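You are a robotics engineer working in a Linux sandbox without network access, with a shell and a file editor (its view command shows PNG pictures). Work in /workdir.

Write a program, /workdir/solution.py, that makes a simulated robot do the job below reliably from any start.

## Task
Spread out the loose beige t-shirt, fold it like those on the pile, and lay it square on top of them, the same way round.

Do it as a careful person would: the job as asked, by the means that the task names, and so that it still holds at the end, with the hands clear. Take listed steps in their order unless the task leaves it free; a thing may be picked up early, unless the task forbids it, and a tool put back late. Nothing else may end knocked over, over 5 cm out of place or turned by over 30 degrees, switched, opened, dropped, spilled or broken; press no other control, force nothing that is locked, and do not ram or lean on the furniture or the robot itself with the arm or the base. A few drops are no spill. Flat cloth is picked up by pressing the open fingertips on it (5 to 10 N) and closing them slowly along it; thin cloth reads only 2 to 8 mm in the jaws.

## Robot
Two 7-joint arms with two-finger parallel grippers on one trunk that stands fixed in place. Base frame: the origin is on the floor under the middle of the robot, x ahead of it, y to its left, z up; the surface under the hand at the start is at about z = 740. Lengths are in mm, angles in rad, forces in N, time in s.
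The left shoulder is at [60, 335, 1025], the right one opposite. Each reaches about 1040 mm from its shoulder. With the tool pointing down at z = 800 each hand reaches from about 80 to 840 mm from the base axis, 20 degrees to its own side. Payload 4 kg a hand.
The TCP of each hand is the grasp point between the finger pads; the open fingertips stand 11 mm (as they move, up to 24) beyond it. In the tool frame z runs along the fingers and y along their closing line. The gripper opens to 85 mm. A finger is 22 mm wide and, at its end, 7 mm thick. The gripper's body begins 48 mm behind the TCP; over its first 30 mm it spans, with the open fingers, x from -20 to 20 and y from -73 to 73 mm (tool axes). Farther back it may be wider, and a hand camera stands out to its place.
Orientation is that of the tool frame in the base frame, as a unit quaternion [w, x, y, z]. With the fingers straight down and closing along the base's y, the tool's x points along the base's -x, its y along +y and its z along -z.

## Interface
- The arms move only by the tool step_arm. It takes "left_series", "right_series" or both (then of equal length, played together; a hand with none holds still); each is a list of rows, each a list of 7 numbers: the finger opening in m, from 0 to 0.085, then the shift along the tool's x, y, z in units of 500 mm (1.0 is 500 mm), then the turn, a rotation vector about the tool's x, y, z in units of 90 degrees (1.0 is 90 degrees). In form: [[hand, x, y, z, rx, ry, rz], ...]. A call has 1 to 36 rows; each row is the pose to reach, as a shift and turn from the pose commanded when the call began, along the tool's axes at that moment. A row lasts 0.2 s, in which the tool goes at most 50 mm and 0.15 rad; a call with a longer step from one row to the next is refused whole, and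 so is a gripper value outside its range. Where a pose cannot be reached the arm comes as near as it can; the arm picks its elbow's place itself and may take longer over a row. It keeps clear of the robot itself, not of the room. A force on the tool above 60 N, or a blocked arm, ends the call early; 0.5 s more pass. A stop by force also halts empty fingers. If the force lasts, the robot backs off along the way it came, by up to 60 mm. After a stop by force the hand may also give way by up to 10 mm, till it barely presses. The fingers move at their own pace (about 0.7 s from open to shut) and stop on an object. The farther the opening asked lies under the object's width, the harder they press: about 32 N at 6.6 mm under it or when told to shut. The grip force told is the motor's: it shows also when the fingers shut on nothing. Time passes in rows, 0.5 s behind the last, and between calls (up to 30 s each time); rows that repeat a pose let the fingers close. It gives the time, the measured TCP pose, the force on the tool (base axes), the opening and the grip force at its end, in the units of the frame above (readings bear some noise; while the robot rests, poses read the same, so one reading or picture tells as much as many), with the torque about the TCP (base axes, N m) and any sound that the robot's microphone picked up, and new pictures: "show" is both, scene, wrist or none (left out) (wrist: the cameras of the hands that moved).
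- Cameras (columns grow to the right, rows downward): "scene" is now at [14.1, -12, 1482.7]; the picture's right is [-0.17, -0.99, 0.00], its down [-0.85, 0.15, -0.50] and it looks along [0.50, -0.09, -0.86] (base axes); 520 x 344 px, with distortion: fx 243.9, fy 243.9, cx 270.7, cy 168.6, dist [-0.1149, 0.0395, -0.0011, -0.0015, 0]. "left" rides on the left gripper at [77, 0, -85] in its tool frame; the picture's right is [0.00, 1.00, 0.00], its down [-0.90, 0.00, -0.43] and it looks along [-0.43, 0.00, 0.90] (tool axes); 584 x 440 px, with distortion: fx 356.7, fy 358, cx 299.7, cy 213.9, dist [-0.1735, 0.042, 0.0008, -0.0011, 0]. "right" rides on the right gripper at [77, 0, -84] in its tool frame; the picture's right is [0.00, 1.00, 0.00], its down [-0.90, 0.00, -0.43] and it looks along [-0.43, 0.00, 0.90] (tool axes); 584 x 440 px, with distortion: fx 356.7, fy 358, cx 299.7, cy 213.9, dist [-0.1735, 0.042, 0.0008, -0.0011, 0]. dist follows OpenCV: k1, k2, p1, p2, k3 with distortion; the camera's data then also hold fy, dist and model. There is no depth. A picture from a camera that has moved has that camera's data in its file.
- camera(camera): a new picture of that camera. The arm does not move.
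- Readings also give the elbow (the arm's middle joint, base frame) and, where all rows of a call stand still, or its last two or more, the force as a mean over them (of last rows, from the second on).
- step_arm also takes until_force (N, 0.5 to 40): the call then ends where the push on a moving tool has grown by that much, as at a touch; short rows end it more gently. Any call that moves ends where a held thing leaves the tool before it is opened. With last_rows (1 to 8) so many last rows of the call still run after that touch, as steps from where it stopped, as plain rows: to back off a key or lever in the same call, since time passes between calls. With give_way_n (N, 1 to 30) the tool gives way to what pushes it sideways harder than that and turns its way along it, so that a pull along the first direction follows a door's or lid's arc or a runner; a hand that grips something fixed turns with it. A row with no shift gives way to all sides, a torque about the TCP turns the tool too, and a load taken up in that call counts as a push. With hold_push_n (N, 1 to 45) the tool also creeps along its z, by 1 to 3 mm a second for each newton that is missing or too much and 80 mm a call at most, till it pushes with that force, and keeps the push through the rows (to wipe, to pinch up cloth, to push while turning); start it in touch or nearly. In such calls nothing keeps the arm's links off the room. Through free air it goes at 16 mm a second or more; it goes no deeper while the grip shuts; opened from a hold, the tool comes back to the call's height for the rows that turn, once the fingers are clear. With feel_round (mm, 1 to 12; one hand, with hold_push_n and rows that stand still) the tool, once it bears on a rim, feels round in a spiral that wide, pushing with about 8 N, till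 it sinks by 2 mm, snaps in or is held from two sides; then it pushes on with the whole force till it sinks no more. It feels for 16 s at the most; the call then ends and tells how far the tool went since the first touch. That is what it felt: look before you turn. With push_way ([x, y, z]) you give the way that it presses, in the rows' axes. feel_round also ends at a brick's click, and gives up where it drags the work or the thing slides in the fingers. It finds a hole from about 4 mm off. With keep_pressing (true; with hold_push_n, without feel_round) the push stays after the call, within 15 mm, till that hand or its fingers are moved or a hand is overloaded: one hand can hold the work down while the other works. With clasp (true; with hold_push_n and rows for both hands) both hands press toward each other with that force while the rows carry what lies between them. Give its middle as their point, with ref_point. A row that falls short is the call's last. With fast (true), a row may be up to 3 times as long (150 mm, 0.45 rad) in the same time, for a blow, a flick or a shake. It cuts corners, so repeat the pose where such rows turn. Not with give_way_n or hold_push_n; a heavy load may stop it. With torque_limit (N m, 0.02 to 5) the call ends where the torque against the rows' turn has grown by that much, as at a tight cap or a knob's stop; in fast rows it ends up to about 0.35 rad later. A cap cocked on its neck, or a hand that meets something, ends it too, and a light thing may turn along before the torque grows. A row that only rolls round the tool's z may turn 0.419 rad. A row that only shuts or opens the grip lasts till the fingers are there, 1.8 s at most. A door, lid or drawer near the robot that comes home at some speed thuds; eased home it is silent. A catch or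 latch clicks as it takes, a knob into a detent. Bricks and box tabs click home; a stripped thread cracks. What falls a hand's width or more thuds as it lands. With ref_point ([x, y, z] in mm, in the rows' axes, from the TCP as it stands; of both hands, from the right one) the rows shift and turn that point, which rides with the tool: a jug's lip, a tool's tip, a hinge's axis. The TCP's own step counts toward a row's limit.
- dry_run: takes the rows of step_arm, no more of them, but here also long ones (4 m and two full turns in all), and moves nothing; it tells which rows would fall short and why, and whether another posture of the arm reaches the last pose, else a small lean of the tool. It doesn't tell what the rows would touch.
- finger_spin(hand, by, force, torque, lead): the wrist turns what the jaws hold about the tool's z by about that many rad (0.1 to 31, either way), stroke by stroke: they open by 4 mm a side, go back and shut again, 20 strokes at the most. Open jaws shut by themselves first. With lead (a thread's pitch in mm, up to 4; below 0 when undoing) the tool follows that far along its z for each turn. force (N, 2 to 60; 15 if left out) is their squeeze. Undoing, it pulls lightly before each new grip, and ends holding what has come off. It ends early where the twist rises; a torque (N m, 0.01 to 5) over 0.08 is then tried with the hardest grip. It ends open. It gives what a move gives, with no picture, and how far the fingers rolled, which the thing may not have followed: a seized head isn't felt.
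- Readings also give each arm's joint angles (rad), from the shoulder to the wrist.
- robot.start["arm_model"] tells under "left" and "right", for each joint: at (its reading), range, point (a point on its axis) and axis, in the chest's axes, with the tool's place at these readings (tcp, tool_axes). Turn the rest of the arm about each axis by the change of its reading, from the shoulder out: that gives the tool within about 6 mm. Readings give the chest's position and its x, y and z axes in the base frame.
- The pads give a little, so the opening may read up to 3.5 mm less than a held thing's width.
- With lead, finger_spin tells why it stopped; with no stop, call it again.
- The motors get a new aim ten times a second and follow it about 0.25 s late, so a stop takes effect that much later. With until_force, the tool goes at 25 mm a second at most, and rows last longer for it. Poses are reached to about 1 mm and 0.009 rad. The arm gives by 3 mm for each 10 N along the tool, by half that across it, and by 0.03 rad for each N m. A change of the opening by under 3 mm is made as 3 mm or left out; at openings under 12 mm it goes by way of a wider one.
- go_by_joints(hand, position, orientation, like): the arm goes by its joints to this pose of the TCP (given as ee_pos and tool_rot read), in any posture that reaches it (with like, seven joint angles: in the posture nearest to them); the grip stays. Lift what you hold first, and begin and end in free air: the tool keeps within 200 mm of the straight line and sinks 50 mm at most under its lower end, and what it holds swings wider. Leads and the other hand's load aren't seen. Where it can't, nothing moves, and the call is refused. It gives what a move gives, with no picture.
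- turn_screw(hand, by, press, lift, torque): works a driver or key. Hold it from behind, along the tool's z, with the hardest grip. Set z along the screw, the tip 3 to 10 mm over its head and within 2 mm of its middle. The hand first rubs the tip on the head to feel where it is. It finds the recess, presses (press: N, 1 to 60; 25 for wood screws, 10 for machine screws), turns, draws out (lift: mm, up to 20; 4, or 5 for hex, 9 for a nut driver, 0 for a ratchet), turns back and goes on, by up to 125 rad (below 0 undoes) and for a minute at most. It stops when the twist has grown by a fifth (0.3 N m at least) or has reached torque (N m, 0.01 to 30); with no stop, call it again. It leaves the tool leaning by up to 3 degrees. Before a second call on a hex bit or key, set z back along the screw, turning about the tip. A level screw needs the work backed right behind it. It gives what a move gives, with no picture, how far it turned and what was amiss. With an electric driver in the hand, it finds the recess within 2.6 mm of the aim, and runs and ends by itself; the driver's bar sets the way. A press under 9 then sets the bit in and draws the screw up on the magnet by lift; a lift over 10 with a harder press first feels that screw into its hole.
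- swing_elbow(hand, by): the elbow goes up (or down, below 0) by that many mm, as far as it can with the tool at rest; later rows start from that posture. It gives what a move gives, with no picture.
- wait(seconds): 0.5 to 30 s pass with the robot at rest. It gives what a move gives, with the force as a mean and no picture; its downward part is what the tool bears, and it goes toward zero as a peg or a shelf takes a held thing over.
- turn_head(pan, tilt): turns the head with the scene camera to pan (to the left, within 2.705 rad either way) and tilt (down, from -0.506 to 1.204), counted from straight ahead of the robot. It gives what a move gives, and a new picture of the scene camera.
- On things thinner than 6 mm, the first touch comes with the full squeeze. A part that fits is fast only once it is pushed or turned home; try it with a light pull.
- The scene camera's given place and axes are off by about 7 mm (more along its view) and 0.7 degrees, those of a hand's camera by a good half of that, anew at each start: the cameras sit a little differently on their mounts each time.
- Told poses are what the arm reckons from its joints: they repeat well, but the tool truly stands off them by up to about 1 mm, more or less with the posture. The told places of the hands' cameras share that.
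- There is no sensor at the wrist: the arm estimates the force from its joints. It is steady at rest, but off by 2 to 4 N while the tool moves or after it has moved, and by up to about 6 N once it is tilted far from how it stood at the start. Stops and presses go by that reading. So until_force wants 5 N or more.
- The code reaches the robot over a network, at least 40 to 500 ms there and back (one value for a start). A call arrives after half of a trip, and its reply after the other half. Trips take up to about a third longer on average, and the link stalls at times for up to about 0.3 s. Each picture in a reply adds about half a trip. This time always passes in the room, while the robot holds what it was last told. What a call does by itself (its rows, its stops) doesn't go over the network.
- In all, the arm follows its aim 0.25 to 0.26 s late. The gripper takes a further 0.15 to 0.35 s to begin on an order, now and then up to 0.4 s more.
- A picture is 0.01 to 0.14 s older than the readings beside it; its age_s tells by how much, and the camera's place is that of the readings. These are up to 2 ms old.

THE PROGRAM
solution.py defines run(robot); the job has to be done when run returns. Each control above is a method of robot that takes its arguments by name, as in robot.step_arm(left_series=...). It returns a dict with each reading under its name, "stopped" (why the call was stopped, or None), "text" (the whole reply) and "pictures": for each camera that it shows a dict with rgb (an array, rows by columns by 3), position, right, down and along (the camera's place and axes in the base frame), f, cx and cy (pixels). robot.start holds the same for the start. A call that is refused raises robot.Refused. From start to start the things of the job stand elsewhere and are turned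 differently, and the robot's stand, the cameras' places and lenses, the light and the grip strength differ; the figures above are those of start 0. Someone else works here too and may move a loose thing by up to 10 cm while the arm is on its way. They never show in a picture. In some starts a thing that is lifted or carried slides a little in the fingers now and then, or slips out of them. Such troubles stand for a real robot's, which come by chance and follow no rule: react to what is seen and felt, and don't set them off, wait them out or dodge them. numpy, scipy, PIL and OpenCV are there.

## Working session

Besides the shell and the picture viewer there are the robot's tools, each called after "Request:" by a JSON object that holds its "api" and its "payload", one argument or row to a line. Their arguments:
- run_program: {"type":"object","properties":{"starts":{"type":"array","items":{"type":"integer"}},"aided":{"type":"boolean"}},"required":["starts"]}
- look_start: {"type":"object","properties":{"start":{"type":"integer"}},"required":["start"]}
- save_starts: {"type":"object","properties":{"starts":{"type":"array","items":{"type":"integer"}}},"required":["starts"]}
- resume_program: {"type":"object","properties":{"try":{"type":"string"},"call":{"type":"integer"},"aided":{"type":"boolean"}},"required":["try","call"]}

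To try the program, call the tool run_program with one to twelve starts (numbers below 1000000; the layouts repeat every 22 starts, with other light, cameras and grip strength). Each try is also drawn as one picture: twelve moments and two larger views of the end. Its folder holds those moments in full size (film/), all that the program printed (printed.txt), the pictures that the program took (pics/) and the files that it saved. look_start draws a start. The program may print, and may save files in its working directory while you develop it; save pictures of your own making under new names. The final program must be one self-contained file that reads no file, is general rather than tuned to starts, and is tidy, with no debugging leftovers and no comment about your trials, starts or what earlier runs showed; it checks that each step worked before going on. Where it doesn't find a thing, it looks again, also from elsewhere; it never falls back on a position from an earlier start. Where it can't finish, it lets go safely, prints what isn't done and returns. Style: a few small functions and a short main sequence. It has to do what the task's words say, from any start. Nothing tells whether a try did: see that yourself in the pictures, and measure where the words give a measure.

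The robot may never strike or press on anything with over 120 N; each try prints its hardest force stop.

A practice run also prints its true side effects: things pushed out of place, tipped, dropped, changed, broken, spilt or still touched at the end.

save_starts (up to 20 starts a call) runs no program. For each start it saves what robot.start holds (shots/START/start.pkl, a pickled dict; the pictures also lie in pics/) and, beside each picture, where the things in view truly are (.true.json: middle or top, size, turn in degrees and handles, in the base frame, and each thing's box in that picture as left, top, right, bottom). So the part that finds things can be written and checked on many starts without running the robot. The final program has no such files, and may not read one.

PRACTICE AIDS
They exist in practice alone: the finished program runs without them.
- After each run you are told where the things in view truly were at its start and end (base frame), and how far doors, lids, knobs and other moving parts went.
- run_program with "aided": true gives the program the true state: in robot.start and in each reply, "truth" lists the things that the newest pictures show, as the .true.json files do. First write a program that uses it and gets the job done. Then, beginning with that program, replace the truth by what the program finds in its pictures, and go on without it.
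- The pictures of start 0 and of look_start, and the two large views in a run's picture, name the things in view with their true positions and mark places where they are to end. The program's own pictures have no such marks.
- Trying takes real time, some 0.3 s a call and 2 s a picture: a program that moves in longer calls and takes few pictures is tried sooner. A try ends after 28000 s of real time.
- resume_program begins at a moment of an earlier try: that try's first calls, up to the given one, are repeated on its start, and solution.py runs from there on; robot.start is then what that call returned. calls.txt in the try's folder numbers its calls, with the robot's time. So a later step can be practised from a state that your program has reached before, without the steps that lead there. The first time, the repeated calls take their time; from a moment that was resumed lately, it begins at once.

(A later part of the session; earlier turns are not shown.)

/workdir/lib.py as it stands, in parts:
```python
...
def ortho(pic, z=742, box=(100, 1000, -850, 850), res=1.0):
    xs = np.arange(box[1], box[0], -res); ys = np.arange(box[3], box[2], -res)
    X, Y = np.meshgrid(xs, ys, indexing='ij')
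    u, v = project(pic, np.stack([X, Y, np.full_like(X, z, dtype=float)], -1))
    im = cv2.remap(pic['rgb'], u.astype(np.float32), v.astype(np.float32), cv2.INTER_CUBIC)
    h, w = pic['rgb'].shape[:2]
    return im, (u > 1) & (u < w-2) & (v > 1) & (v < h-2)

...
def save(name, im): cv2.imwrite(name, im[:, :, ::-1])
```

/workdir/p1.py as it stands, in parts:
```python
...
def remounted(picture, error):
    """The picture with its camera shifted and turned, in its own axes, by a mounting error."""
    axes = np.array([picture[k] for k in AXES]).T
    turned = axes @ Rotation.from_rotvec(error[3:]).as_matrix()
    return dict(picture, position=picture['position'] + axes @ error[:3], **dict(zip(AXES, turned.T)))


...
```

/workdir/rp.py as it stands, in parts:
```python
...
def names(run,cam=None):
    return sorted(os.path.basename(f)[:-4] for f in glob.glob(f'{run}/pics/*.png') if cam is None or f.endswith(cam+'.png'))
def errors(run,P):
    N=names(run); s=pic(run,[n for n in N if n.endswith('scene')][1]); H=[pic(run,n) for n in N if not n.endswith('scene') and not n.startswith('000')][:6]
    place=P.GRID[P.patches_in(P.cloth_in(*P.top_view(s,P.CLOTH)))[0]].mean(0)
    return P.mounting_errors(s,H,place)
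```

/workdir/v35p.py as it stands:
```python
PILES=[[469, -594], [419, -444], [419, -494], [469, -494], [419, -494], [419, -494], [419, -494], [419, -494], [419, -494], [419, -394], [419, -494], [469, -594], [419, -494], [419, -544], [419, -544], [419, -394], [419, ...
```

```bash
cd /workdir && cat > v48.py <<'E'
# table picture, first picture on the pile, last picture
import sys,glob,cv2,numpy as np,rp,p1 as P
from lib import save,ortho
from v35p import PILES
from multiprocessing import Pool
def one(r):
    k=int(r.split('start')[-1]); E=rp.errors(r,P); c=np.array(PILES[k%22],float); N=rp.names(r,'right'); col=[]
    for j,n in enumerate((N[7],N[8],N[-1])):
        p=P.remounted(rp.pic(r,n),E['right']); q=c if j else p['position'][:2]-[20,0]
        im=np.ascontiguousarray(ortho(p,795 if j else 755,(q[0]-225,q[0]+225,q[1]-180,q[1]+180),1.7)[0]); g=im.astype('f4'); m=g[60:200,50:160].mean((0,1))
        im=np.ascontiguousarray(np.clip((g/m-1)*330+170,0,255).astype('u1'))
        if j: cv2.rectangle(im,(int(37/1.7),int(39/1.7)),(int(323/1.7),int(411/1.7)),(0,255,0))
        cv2.putText(im,f'{k} {len(N)}' if not j else n,(5,16),0,.5,(255,0,0),2); col.append(im)
    return np.vstack(col)
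if __name__=='__main__':
    I=Pool(2).map(one,sorted(glob.glob(f'runs/{int(sys.argv[1]):03d}_start*')))
    while len(I)%6: I.append(I[0]*0)
    save('pics/s.png',np.vstack([np.hstack(I[i:i+6]) for i in range(0,len(I),6)]))
E
python v48.py 55
```

```text
(no output)
```

View /workdir/pics/s.png

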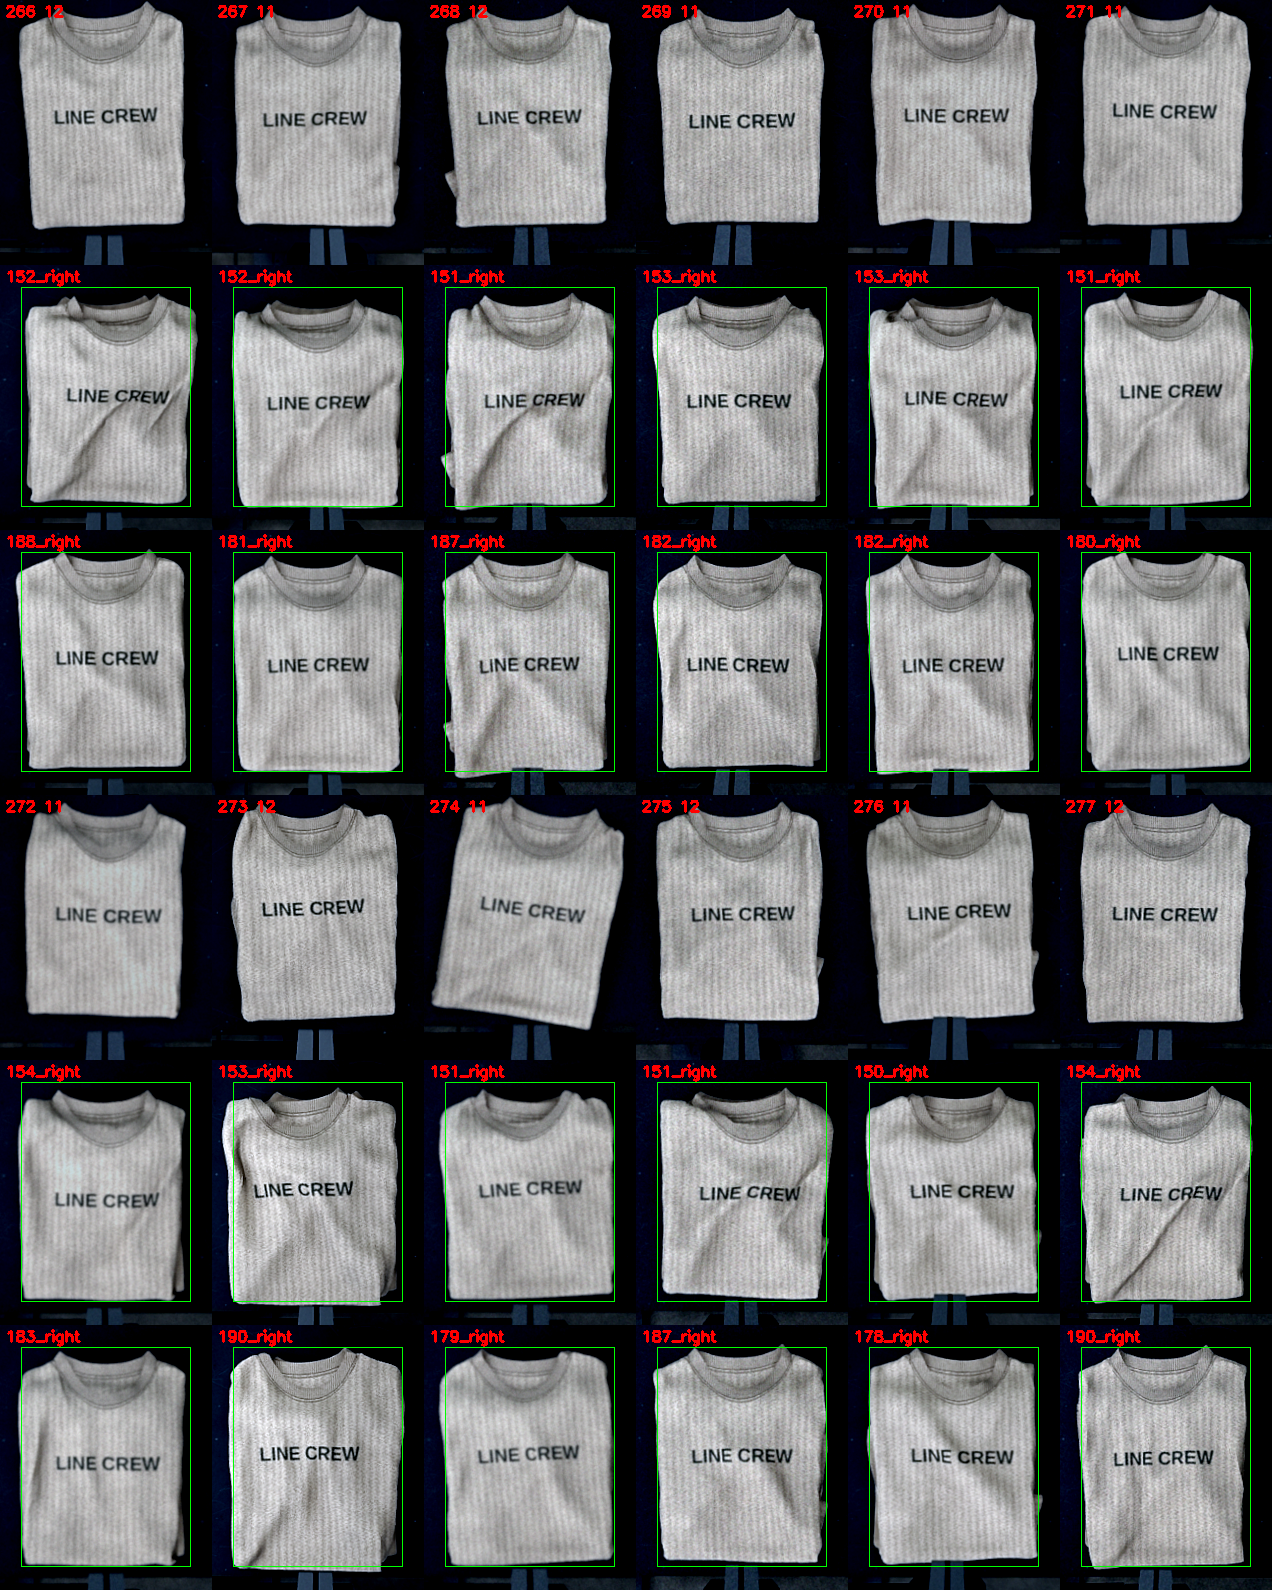

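Request:
{"api": "run_program", "payload": {
  "starts": [278,279,280,281,282,283,284,285,286,287]
}}

```text
start 278: the program ran to its end; ended at 398 s after 158 calls; force stops 0; side effects: none; picture: runs/056_start278/film.png
truly, at the start (base frame, mm): beige t-shirt middle [476.0, -42.0, 745.0], its own corners (two of the hem, then the upper outer ends) [[471.0, 292.0, 748.0], [728.0, -133.0, 742.0], [451.0, -207.0, 752.0], [517.0, 283.0, 741.0]], the middle of its top edge [667.0, -72.0, 742.0], 54% lying open; folded beige t-shirt middle [419.0, -544.0, 769.0], turned -89.0 degrees; folded beige t-shirt middle [436.0, -539.0, 749.0], turned -91.0 degrees
truly, at the end (base frame, mm): beige t-shirt middle [408.0, -544.0, 792.0], its own corners (two of the hem, then the upper outer ends) [[539.0, -478.0, 781.0], [520.0, -581.0, 784.0], [497.0, -485.0, 797.0], [473.0, -607.0, 792.0]], the middle of its top edge [586.0, -536.0, 781.0], 28% lying open; blue laundry tote middle [695.0, 500.0, 782.0], turned 0.0 degrees; folded beige t-shirt middle [419.0, -544.0, 769.0], turned -89.0 degrees; folded beige t-shirt middle [436.0, -539.0, 749.0], turned -91.0 degrees

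start 279: the program ran to its end; ended at 399 s after 158 calls; force stops 0; side effects: none; picture: runs/056_start279/film.png
truly, at the start (base frame, mm): beige t-shirt middle [480.0, 132.0, 745.0], its own corners (two of the hem, then the upper outer ends) [[422.0, 461.0, 748.0], [744.0, 83.0, 742.0], [483.0, -35.0, 752.0], [469.0, 459.0, 741.0]], the middle of its top edge [674.0, 134.0, 742.0], 54% lying open; folded beige t-shirt middle [419.0, -394.0, 769.0], turned -89.0 degrees; folded beige t-shirt middle [436.0, -389.0, 749.0], turned -91.0 degrees
truly, at the end (base frame, mm): beige t-shirt middle [403.0, -397.0, 792.0], its own corners (two of the hem, then the upper outer ends) [[519.0, -342.0, 785.0], [501.0, -449.0, 790.0], [476.0, -338.0, 791.0], [485.0, -450.0, 800.0]], the middle of its top edge [587.0, -399.0, 781.0], 28% lying open; folded beige t-shirt middle [419.0, -394.0, 769.0], turned -89.0 degrees; folded beige t-shirt middle [436.0, -389.0, 749.0], turned -91.0 degrees; blue laundry tote middle [695.0, 650.0, 782.0], turned 0.0 degrees

start 280: the program ran to its end; ended at 447 s after 165 calls; force stops 0; side effects: none; picture: runs/056_start280/film.png
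truly, at the start (base frame, mm): beige t-shirt middle [432.0, 19.0, 745.0], its own corners (two of the hem, then the upper outer ends) [[444.0, 353.0, 748.0], [679.0, -84.0, 742.0], [398.0, -145.0, 752.0], [489.0, 342.0, 741.0]], the middle of its top edge [621.0, -20.0, 742.0], 54% lying open; folded beige t-shirt middle [419.0, -494.0, 769.0], turned -89.0 degrees; folded beige t-shirt middle [436.0, -489.0, 749.0], turned -91.0 degrees
truly, at the end (base frame, mm): beige t-shirt middle [407.0, -492.0, 792.0], its own corners (two of the hem, then the upper outer ends) [[534.0, -426.0, 782.0], [520.0, -540.0, 786.0], [482.0, -436.0, 801.0], [481.0, -541.0, 794.0]], the middle of its top edge [589.0, -475.0, 781.0], 29% lying open; folded beige t-shirt middle [419.0, -494.0, 769.0], turned -89.0 degrees; blue laundry tote middle [695.0, 550.0, 782.0], turned 0.0 degrees; folded beige t-shirt middle [436.0, -489.0, 749.0], turned -91.0 degrees

start 281: the program ran to its end; ended at 454 s after 165 calls; force stops 0; side effects: none; picture: runs/056_start281/film.png
truly, at the start (base frame, mm): beige t-shirt middle [500.0, 26.0, 745.0], its own corners (two of the hem, then the upper outer ends) [[517.0, 360.0, 748.0], [746.0, -80.0, 742.0], [465.0, -137.0, 752.0], [562.0, 348.0, 741.0]], the middle of its top edge [689.0, -16.0, 742.0], 54% lying open; folded beige t-shirt middle [419.0, -494.0, 769.0], turned -89.0 degrees; folded beige t-shirt middle [436.0, -489.0, 749.0], turned -91.0 degrees
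truly, at the end (base frame, mm): beige t-shirt middle [408.0, -489.0, 792.0], its own corners (two of the hem, then the upper outer ends) [[534.0, -429.0, 782.0], [520.0, -536.0, 784.0], [499.0, -417.0, 796.0], [473.0, -540.0, 802.0]], the middle of its top edge [588.0, -492.0, 781.0], 28% lying open; folded beige t-shirt middle [419.0, -494.0, 769.0], turned -89.0 degrees; blue laundry tote middle [695.0, 550.0, 782.0], turned 0.0 degrees; folded beige t-shirt middle [436.0, -489.0, 749.0], turned -91.0 degrees

start 282: the program ran to its end; ended at 399 s after 165 calls; force stops 0; side effects: none; picture: runs/056_start282/film.png
truly, at the start (base frame, mm): beige t-shirt middle [490.0, -95.0, 745.0], its own corners (two of the hem, then the upper outer ends) [[515.0, 238.0, 748.0], [733.0, -208.0, 742.0], [450.0, -258.0, 752.0], [560.0, 225.0, 741.0]], the middle of its top edge [678.0, -142.0, 742.0], 54% lying open; folded beige t-shirt middle [469.0, -594.0, 769.0], turned -89.0 degrees; folded beige t-shirt middle [486.0, -589.0, 749.0], turned -91.0 degrees
truly, at the end (base frame, mm): beige t-shirt middle [453.0, -595.0, 792.0], its own corners (two of the hem, then the upper outer ends) [[564.0, -530.0, 781.0], [572.0, -650.0, 785.0], [524.0, -533.0, 796.0], [525.0, -647.0, 789.0]], the middle of its top edge [634.0, -589.0, 781.0], 28% lying open; folded beige t-shirt middle [469.0, -594.0, 769.0], turned -89.0 degrees; folded beige t-shirt middle [486.0, -589.0, 749.0], turned -91.0 degrees; blue laundry tote middle [745.0, 450.0, 782.0], turned 0.0 degrees

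start 283: the program ran to its end; ended at 427 s after 166 calls; force stops 0; side effects: none; picture: runs/056_start283/film.png
truly, at the start (base frame, mm): beige t-shirt middle [446.0, 62.0, 745.0], its own corners (two of the hem, then the upper outer ends) [[457.0, 396.0, 748.0], [693.0, -40.0, 742.0], [413.0, -102.0, 752.0], [502.0, 385.0, 741.0]], the middle of its top edge [635.0, 23.0, 742.0], 54% lying open; folded beige t-shirt middle [419.0, -494.0, 769.0], turned -89.0 degrees
truly, at the end (base frame, mm): beige t-shirt middle [407.0, -491.0, 794.0], its own corners (two of the hem, then the upper outer ends) [[538.0, -426.0, 781.0], [537.0, -566.0, 785.0], [478.0, -432.0, 807.0], [486.0, -533.0, 787.0]], the middle of its top edge [583.0, -486.0, 781.0], 28% lying open; folded beige t-shirt middle [419.0, -494.0, 769.0], turned -89.0 degrees; blue laundry tote middle [695.0, 550.0, 782.0], turned 0.0 degrees; folded beige t-shirt middle [436.0, -489.0, 749.0], turned -91.0 degrees

start 284: the program ran to its end; ended at 412 s after 158 calls; force stops 0; side effects: none; picture: runs/056_start284/film.png
truly, at the start (base frame, mm): beige t-shirt middle [491.0, -41.0, 745.0], its own corners (two of the hem, then the upper outer ends) [[486.0, 293.0, 748.0], [743.0, -131.0, 742.0], [466.0, -206.0, 752.0], [532.0, 284.0, 741.0]], the middle of its top edge [682.0, -70.0, 742.0], 54% lying open; folded beige t-shirt middle [419.0, -544.0, 769.0], turned -89.0 degrees; folded beige t-shirt middle [436.0, -539.0, 749.0], turned -91.0 degrees
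truly, at the end (base frame, mm): beige t-shirt middle [401.0, -549.0, 791.0], its own corners (two of the hem, then the upper outer ends) [[521.0, -470.0, 781.0], [518.0, -601.0, 786.0], [488.0, -479.0, 797.0], [467.0, -600.0, 791.0]], the middle of its top edge [584.0, -560.0, 781.0], 28% lying open; blue laundry tote middle [695.0, 500.0, 782.0], turned 0.0 degrees; folded beige t-shirt middle [419.0, -544.0, 769.0], turned -89.0 degrees; folded beige t-shirt middle [436.0, -539.0, 749.0], turned -91.0 degrees

start 285: the program ran to its end; ended at 407 s after 158 calls; force stops 0; side effects: none; picture: runs/056_start285/film.png
truly, at the start (base frame, mm): beige t-shirt middle [448.0, 27.0, 745.0], its own corners (two of the hem, then the upper outer ends) [[490.0, 359.0, 748.0], [685.0, -98.0, 742.0], [400.0, -133.0, 752.0], [534.0, 343.0, 741.0]], the middle of its top edge [633.0, -29.0, 742.0], 54% lying open; folded beige t-shirt middle [419.0, -494.0, 769.0], turned -89.0 degrees; folded beige t-shirt middle [436.0, -489.0, 749.0], turned -91.0 degrees
truly, at the end (base frame, mm): beige t-shirt middle [405.0, -491.0, 793.0], its own corners (two of the hem, then the upper outer ends) [[521.0, -438.0, 781.0], [511.0, -552.0, 789.0], [484.0, -435.0, 802.0], [446.0, -513.0, 790.0]], the middle of its top edge [589.0, -501.0, 781.0], 29% lying open; folded beige t-shirt middle [418.0, -494.0, 769.0], turned -89.0 degrees; blue laundry tote middle [695.0, 550.0, 782.0], turned 0.0 degrees; folded beige t-shirt middle [436.0, -489.0, 749.0], turned -91.0 degrees

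start 286: the program ran to its end; ended at 383 s after 158 calls; force stops 0; side effects: none; picture: runs/056_start286/film.png
truly, at the start (base frame, mm): beige t-shirt middle [467.0, -50.0, 745.0], its own corners (two of the hem, then the upper outer ends) [[486.0, 284.0, 748.0], [712.0, -157.0, 742.0], [431.0, -213.0, 752.0], [531.0, 272.0, 741.0]], the middle of its top edge [656.0, -93.0, 742.0], 54% lying open; folded beige t-shirt middle [469.0, -594.0, 769.0], turned -89.0 degrees; folded beige t-shirt middle [486.0, -589.0, 749.0], turned -91.0 degrees
truly, at the end (base frame, mm): beige t-shirt middle [452.0, -592.0, 793.0], its own corners (two of the hem, then the upper outer ends) [[569.0, -536.0, 783.0], [560.0, -625.0, 786.0], [543.0, -556.0, 801.0], [525.0, -657.0, 802.0]], the middle of its top edge [634.0, -597.0, 781.0], 29% lying open; folded beige t-shirt middle [469.0, -594.0, 769.0], turned -89.0 degrees; folded beige t-shirt middle [486.0, -589.0, 749.0], turned -91.0 degrees; blue laundry tote middle [745.0, 450.0, 782.0], turned 0.0 degrees

start 287: the program ran to its end; ended at 403 s after 171 calls; force stops 0; side effects: none; picture: runs/056_start287/film.png
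truly, at the start (base frame, mm): beige t-shirt middle [452.0, 79.0, 745.0], its own corners (two of the hem, then the upper outer ends) [[456.0, 414.0, 748.0], [702.0, -18.0, 742.0], [423.0, -85.0, 752.0], [502.0, 403.0, 741.0]], the middle of its top edge [643.0, 45.0, 742.0], 54% lying open; folded beige t-shirt middle [419.0, -444.0, 769.0], turned -89.0 degrees; folded beige t-shirt middle [436.0, -439.0, 749.0], turned -91.0 degrees; blue laundry tote middle [695.0, 600.0, 782.0], turned 0.0 degrees
truly, at the end (base frame, mm): beige t-shirt middle [403.0, -435.0, 791.0], its own corners (two of the hem, then the upper outer ends) [[519.0, -404.0, 787.0], [520.0, -478.0, 791.0], [472.0, -380.0, 789.0], [484.0, -496.0, 802.0]], the middle of its top edge [583.0, -425.0, 781.0], 28% lying open; folded beige t-shirt middle [418.0, -444.0, 769.0], turned -89.0 degrees; folded beige t-shirt middle [436.0, -439.0, 749.0], turned -91.0 degrees; blue laundry tote middle [695.0, 600.0, 782.0], turned 0.0 degrees
```

```bash
cd /workdir && cmp solution.py final_055.py; grep . runs/056*/printed.txt; python v42.py 56 2>/dev/null
```

```text
278 near  nan (max    1) peak    4 neck    2 | left   -3 right   -7 | max l   -2 r    3 | size  377  288  table  376  284
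279 near  nan (max   -3) peak    2 neck    3 | left   -5 right   -5 | max l    1 r    4 | size  371  290  table  367  282
280 near  nan (max   -7) peak    8 neck    7 | left    4 right   -8 | max l    9 r    2 | size  373  296  table  372  284
281 near  nan (max   -3) peak    2 neck    4 | left    3 right  -13 | max l    6 r   -9 | size  371  283  table  377  287
282 near  nan (max   -1) peak   -2 neck   -2 | left    1 right   -5 | max l    8 r   -1 | size  369  292  table  369  288
283 near   -7 (max   -3) peak   -0 neck   -4 | left   -1 right   -7 | max l    5 r    2 | size  369  293  table  364  286
284 near  nan (max   -3) peak    0 neck    0 | left   -4 right   -7 | max l    2 r    3 | size  369  291  table  367  278
285 near  nan (max   -3) peak    6 neck    4 | left    2 right   -9 | max l    6 r    5 | size  375  297  table  370  284
286 near  nan (max    1) peak    0 neck    0 | left   -3 right   -4 | max l    3 r    7 | size  373  296  table  372  281
287 near  nan (max    1) peak    0 neck   -0 | left    7 right  -12 | max l    9 r   -5 | size  373  289  table  371  285
median [ nan  -3.   1.   1.  -0.  -7.   5.   3. 372. 292. 370. 284.]
```

View /workdir/pics/s.png

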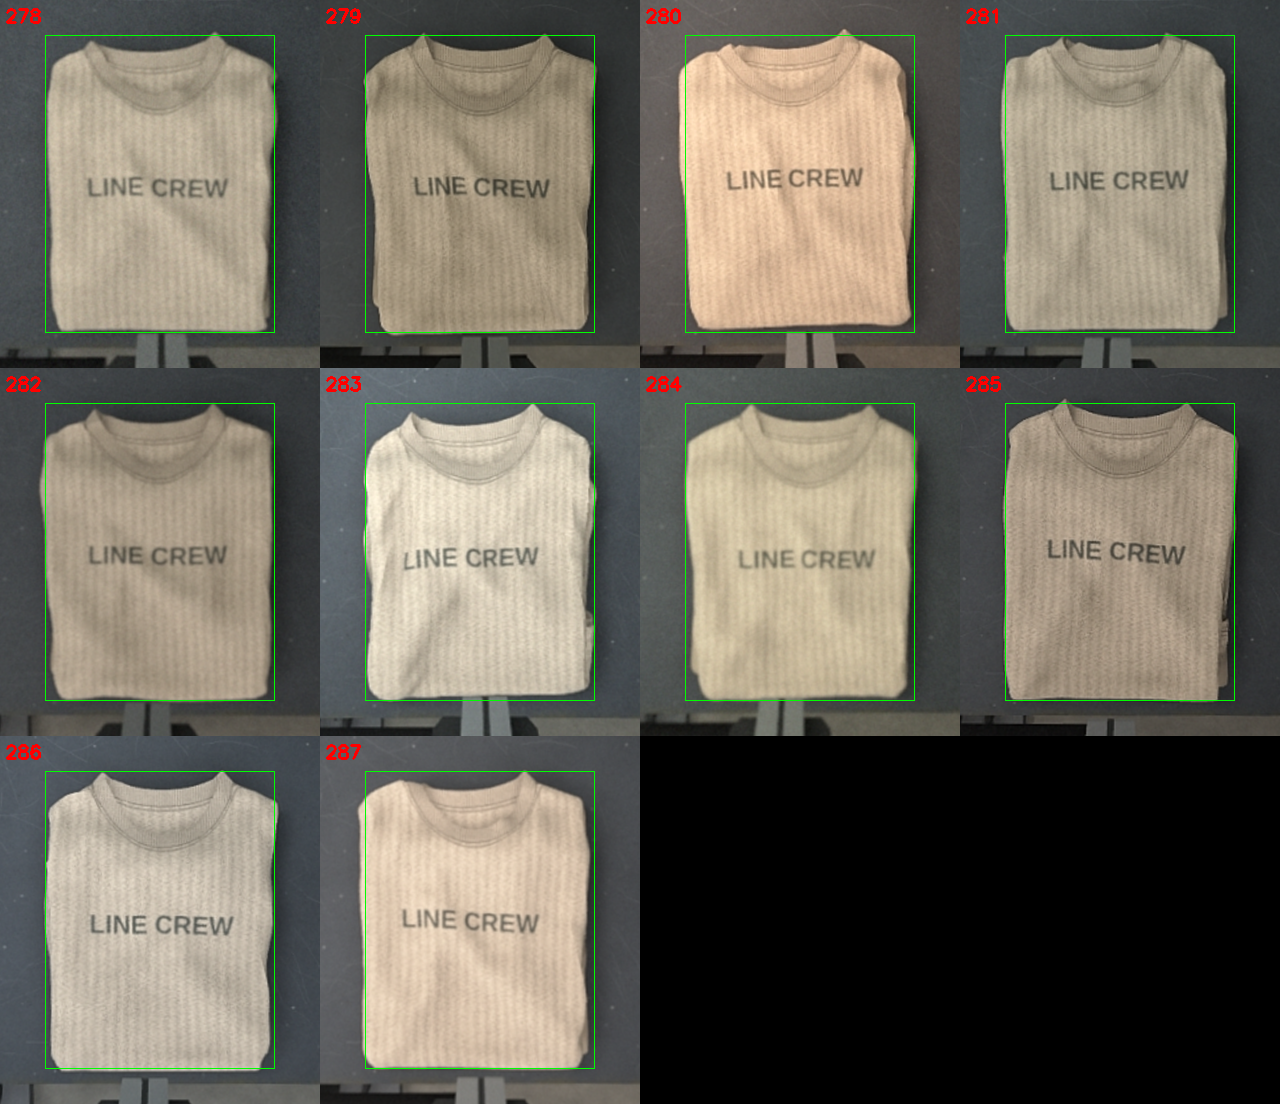

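```bash
cd /workdir && cmp solution.py final_055.py && echo same; grep -nE "open\(|pickle|truth|import |print\(|#" solution.py | cut -c1-150; for r in runs/055_* runs/056_*; do echo -n "$(basename $r | cut -c10-):$(ls $r/pics/*right.png | wc -l)/$(grep -c hold_push $r/calls.txt) "; done; echo; sed -n '1,4p' runs/056_start287/calls.txt | cut -c1-200; grep -ilE "thud|slip|stopped" runs/05[56]_*/calls.txt
```

```text
same
6:from contextlib import suppress
8:import cv2
9:import numpy as np
10:from scipy import ndimage
11:from scipy.optimize import least_squares
12:from scipy.spatial import cKDTree
13:from scipy.spatial.transform import Rotation
16:CLOTH = TABLE + 6                 # height of the outline of a shirt that lies on the table
21:CELL = 2.0                        # pictures are redrawn from above on this grid
29:# A crease is (heading of its normal, distance from the neck). What lies beyond a stray crease is
30:# turned over on top; what lies beyond any other is out of sight.
57:# ---------------------------------------------------------------- pictures
88:        seen &= y < np.clip(np.abs(x) - 0.08, 0.08, 0.3)          # the shut fingers hide the rest
198:# ---------------------------------------------------------------- the shirt's shape
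297:# ---------------------------------------------------------------- the arms
444:            except Trouble:                   # a fold that slips through the closing fingers ends the call
497:# ---------------------------------------------------------------- the workplace
595:# ---------------------------------------------------------------- the steps
651:    right[0] = min(right[0], bench.far_edge - 40)                  # keep the hand off the wall
824:            print(f'{step.__name__}: {trouble}')
843:        print(f'Not done: {trouble}')
266:12/0 267:11/0 268:12/0 269:11/0 270:11/0 271:11/0 272:11/0 273:12/0 274:11/0 275:12/0 276:11/0 277:12/0 278:11/0 279:11/0 280:12/0 281:12/0 282:12/0 283:11/0 284:11/0 285:11/0 286:11/0 287:12/0 
1 7.0 s go_by_joints
2 14.1 s go_by_joints
3 15.3 s turn_head
4 18.1 s step_arm
```

```bash
cd /workdir && for k in 284 283 287; do echo $k; ls runs/056_start$k/pics | grep png | sed 's/.png//; s/_scene/s/; s/_right/r/; s/_left/l/' | tr '\n' ' '; echo; done; python - <<'E'
import glob,json,bisect
for k in (284,286,283,287):
    r=f'runs/056_start{k}'; L=[l.split() for l in open(r+'/calls.txt')]
    heads=[int(l[0]) for l in L if 'turn_head' in l]; print(k,[b-a for a,b in zip([0]+heads,heads+[len(L)])])
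E
```

```text
284
000l 000r 000s 005s 006l 006r 007l 007r 009l 009r 016s 017s 018r 019r 023s 024s 036s 037s 048s 049s 057l 074s 075s 085s 087s 101s 103s 117s 118s 132s 133r 134r 135s 152r 179r 180r 
283
000l 000r 000s 005s 006l 006r 007l 007r 009l 009r 016s 017s 018r 019r 023s 024s 036s 037s 048s 049s 057l 074s 075s 086s 088s 102s 104s 118s 119s 133s 134r 135r 136s 162r 189r 190r 
287
000l 000r 000s 005s 006l 006r 007l 007r 009l 009r 016s 017s 018r 019r 023s 024s 035s 036s 056s 057s 065l 082s 083s 093s 095s 109s 111s 125s 126s 140s 141r 142r 143s 160r 168r 195r 197r 
284 [3, 9, 5, 10, 10, 21, 10, 14, 14, 14, 48]
286 [3, 9, 5, 10, 10, 21, 10, 14, 14, 14, 48]
283 [3, 9, 5, 10, 10, 21, 10, 14, 14, 14, 56]
287 [3, 9, 5, 10, 16, 21, 10, 14, 14, 14, 55]
```

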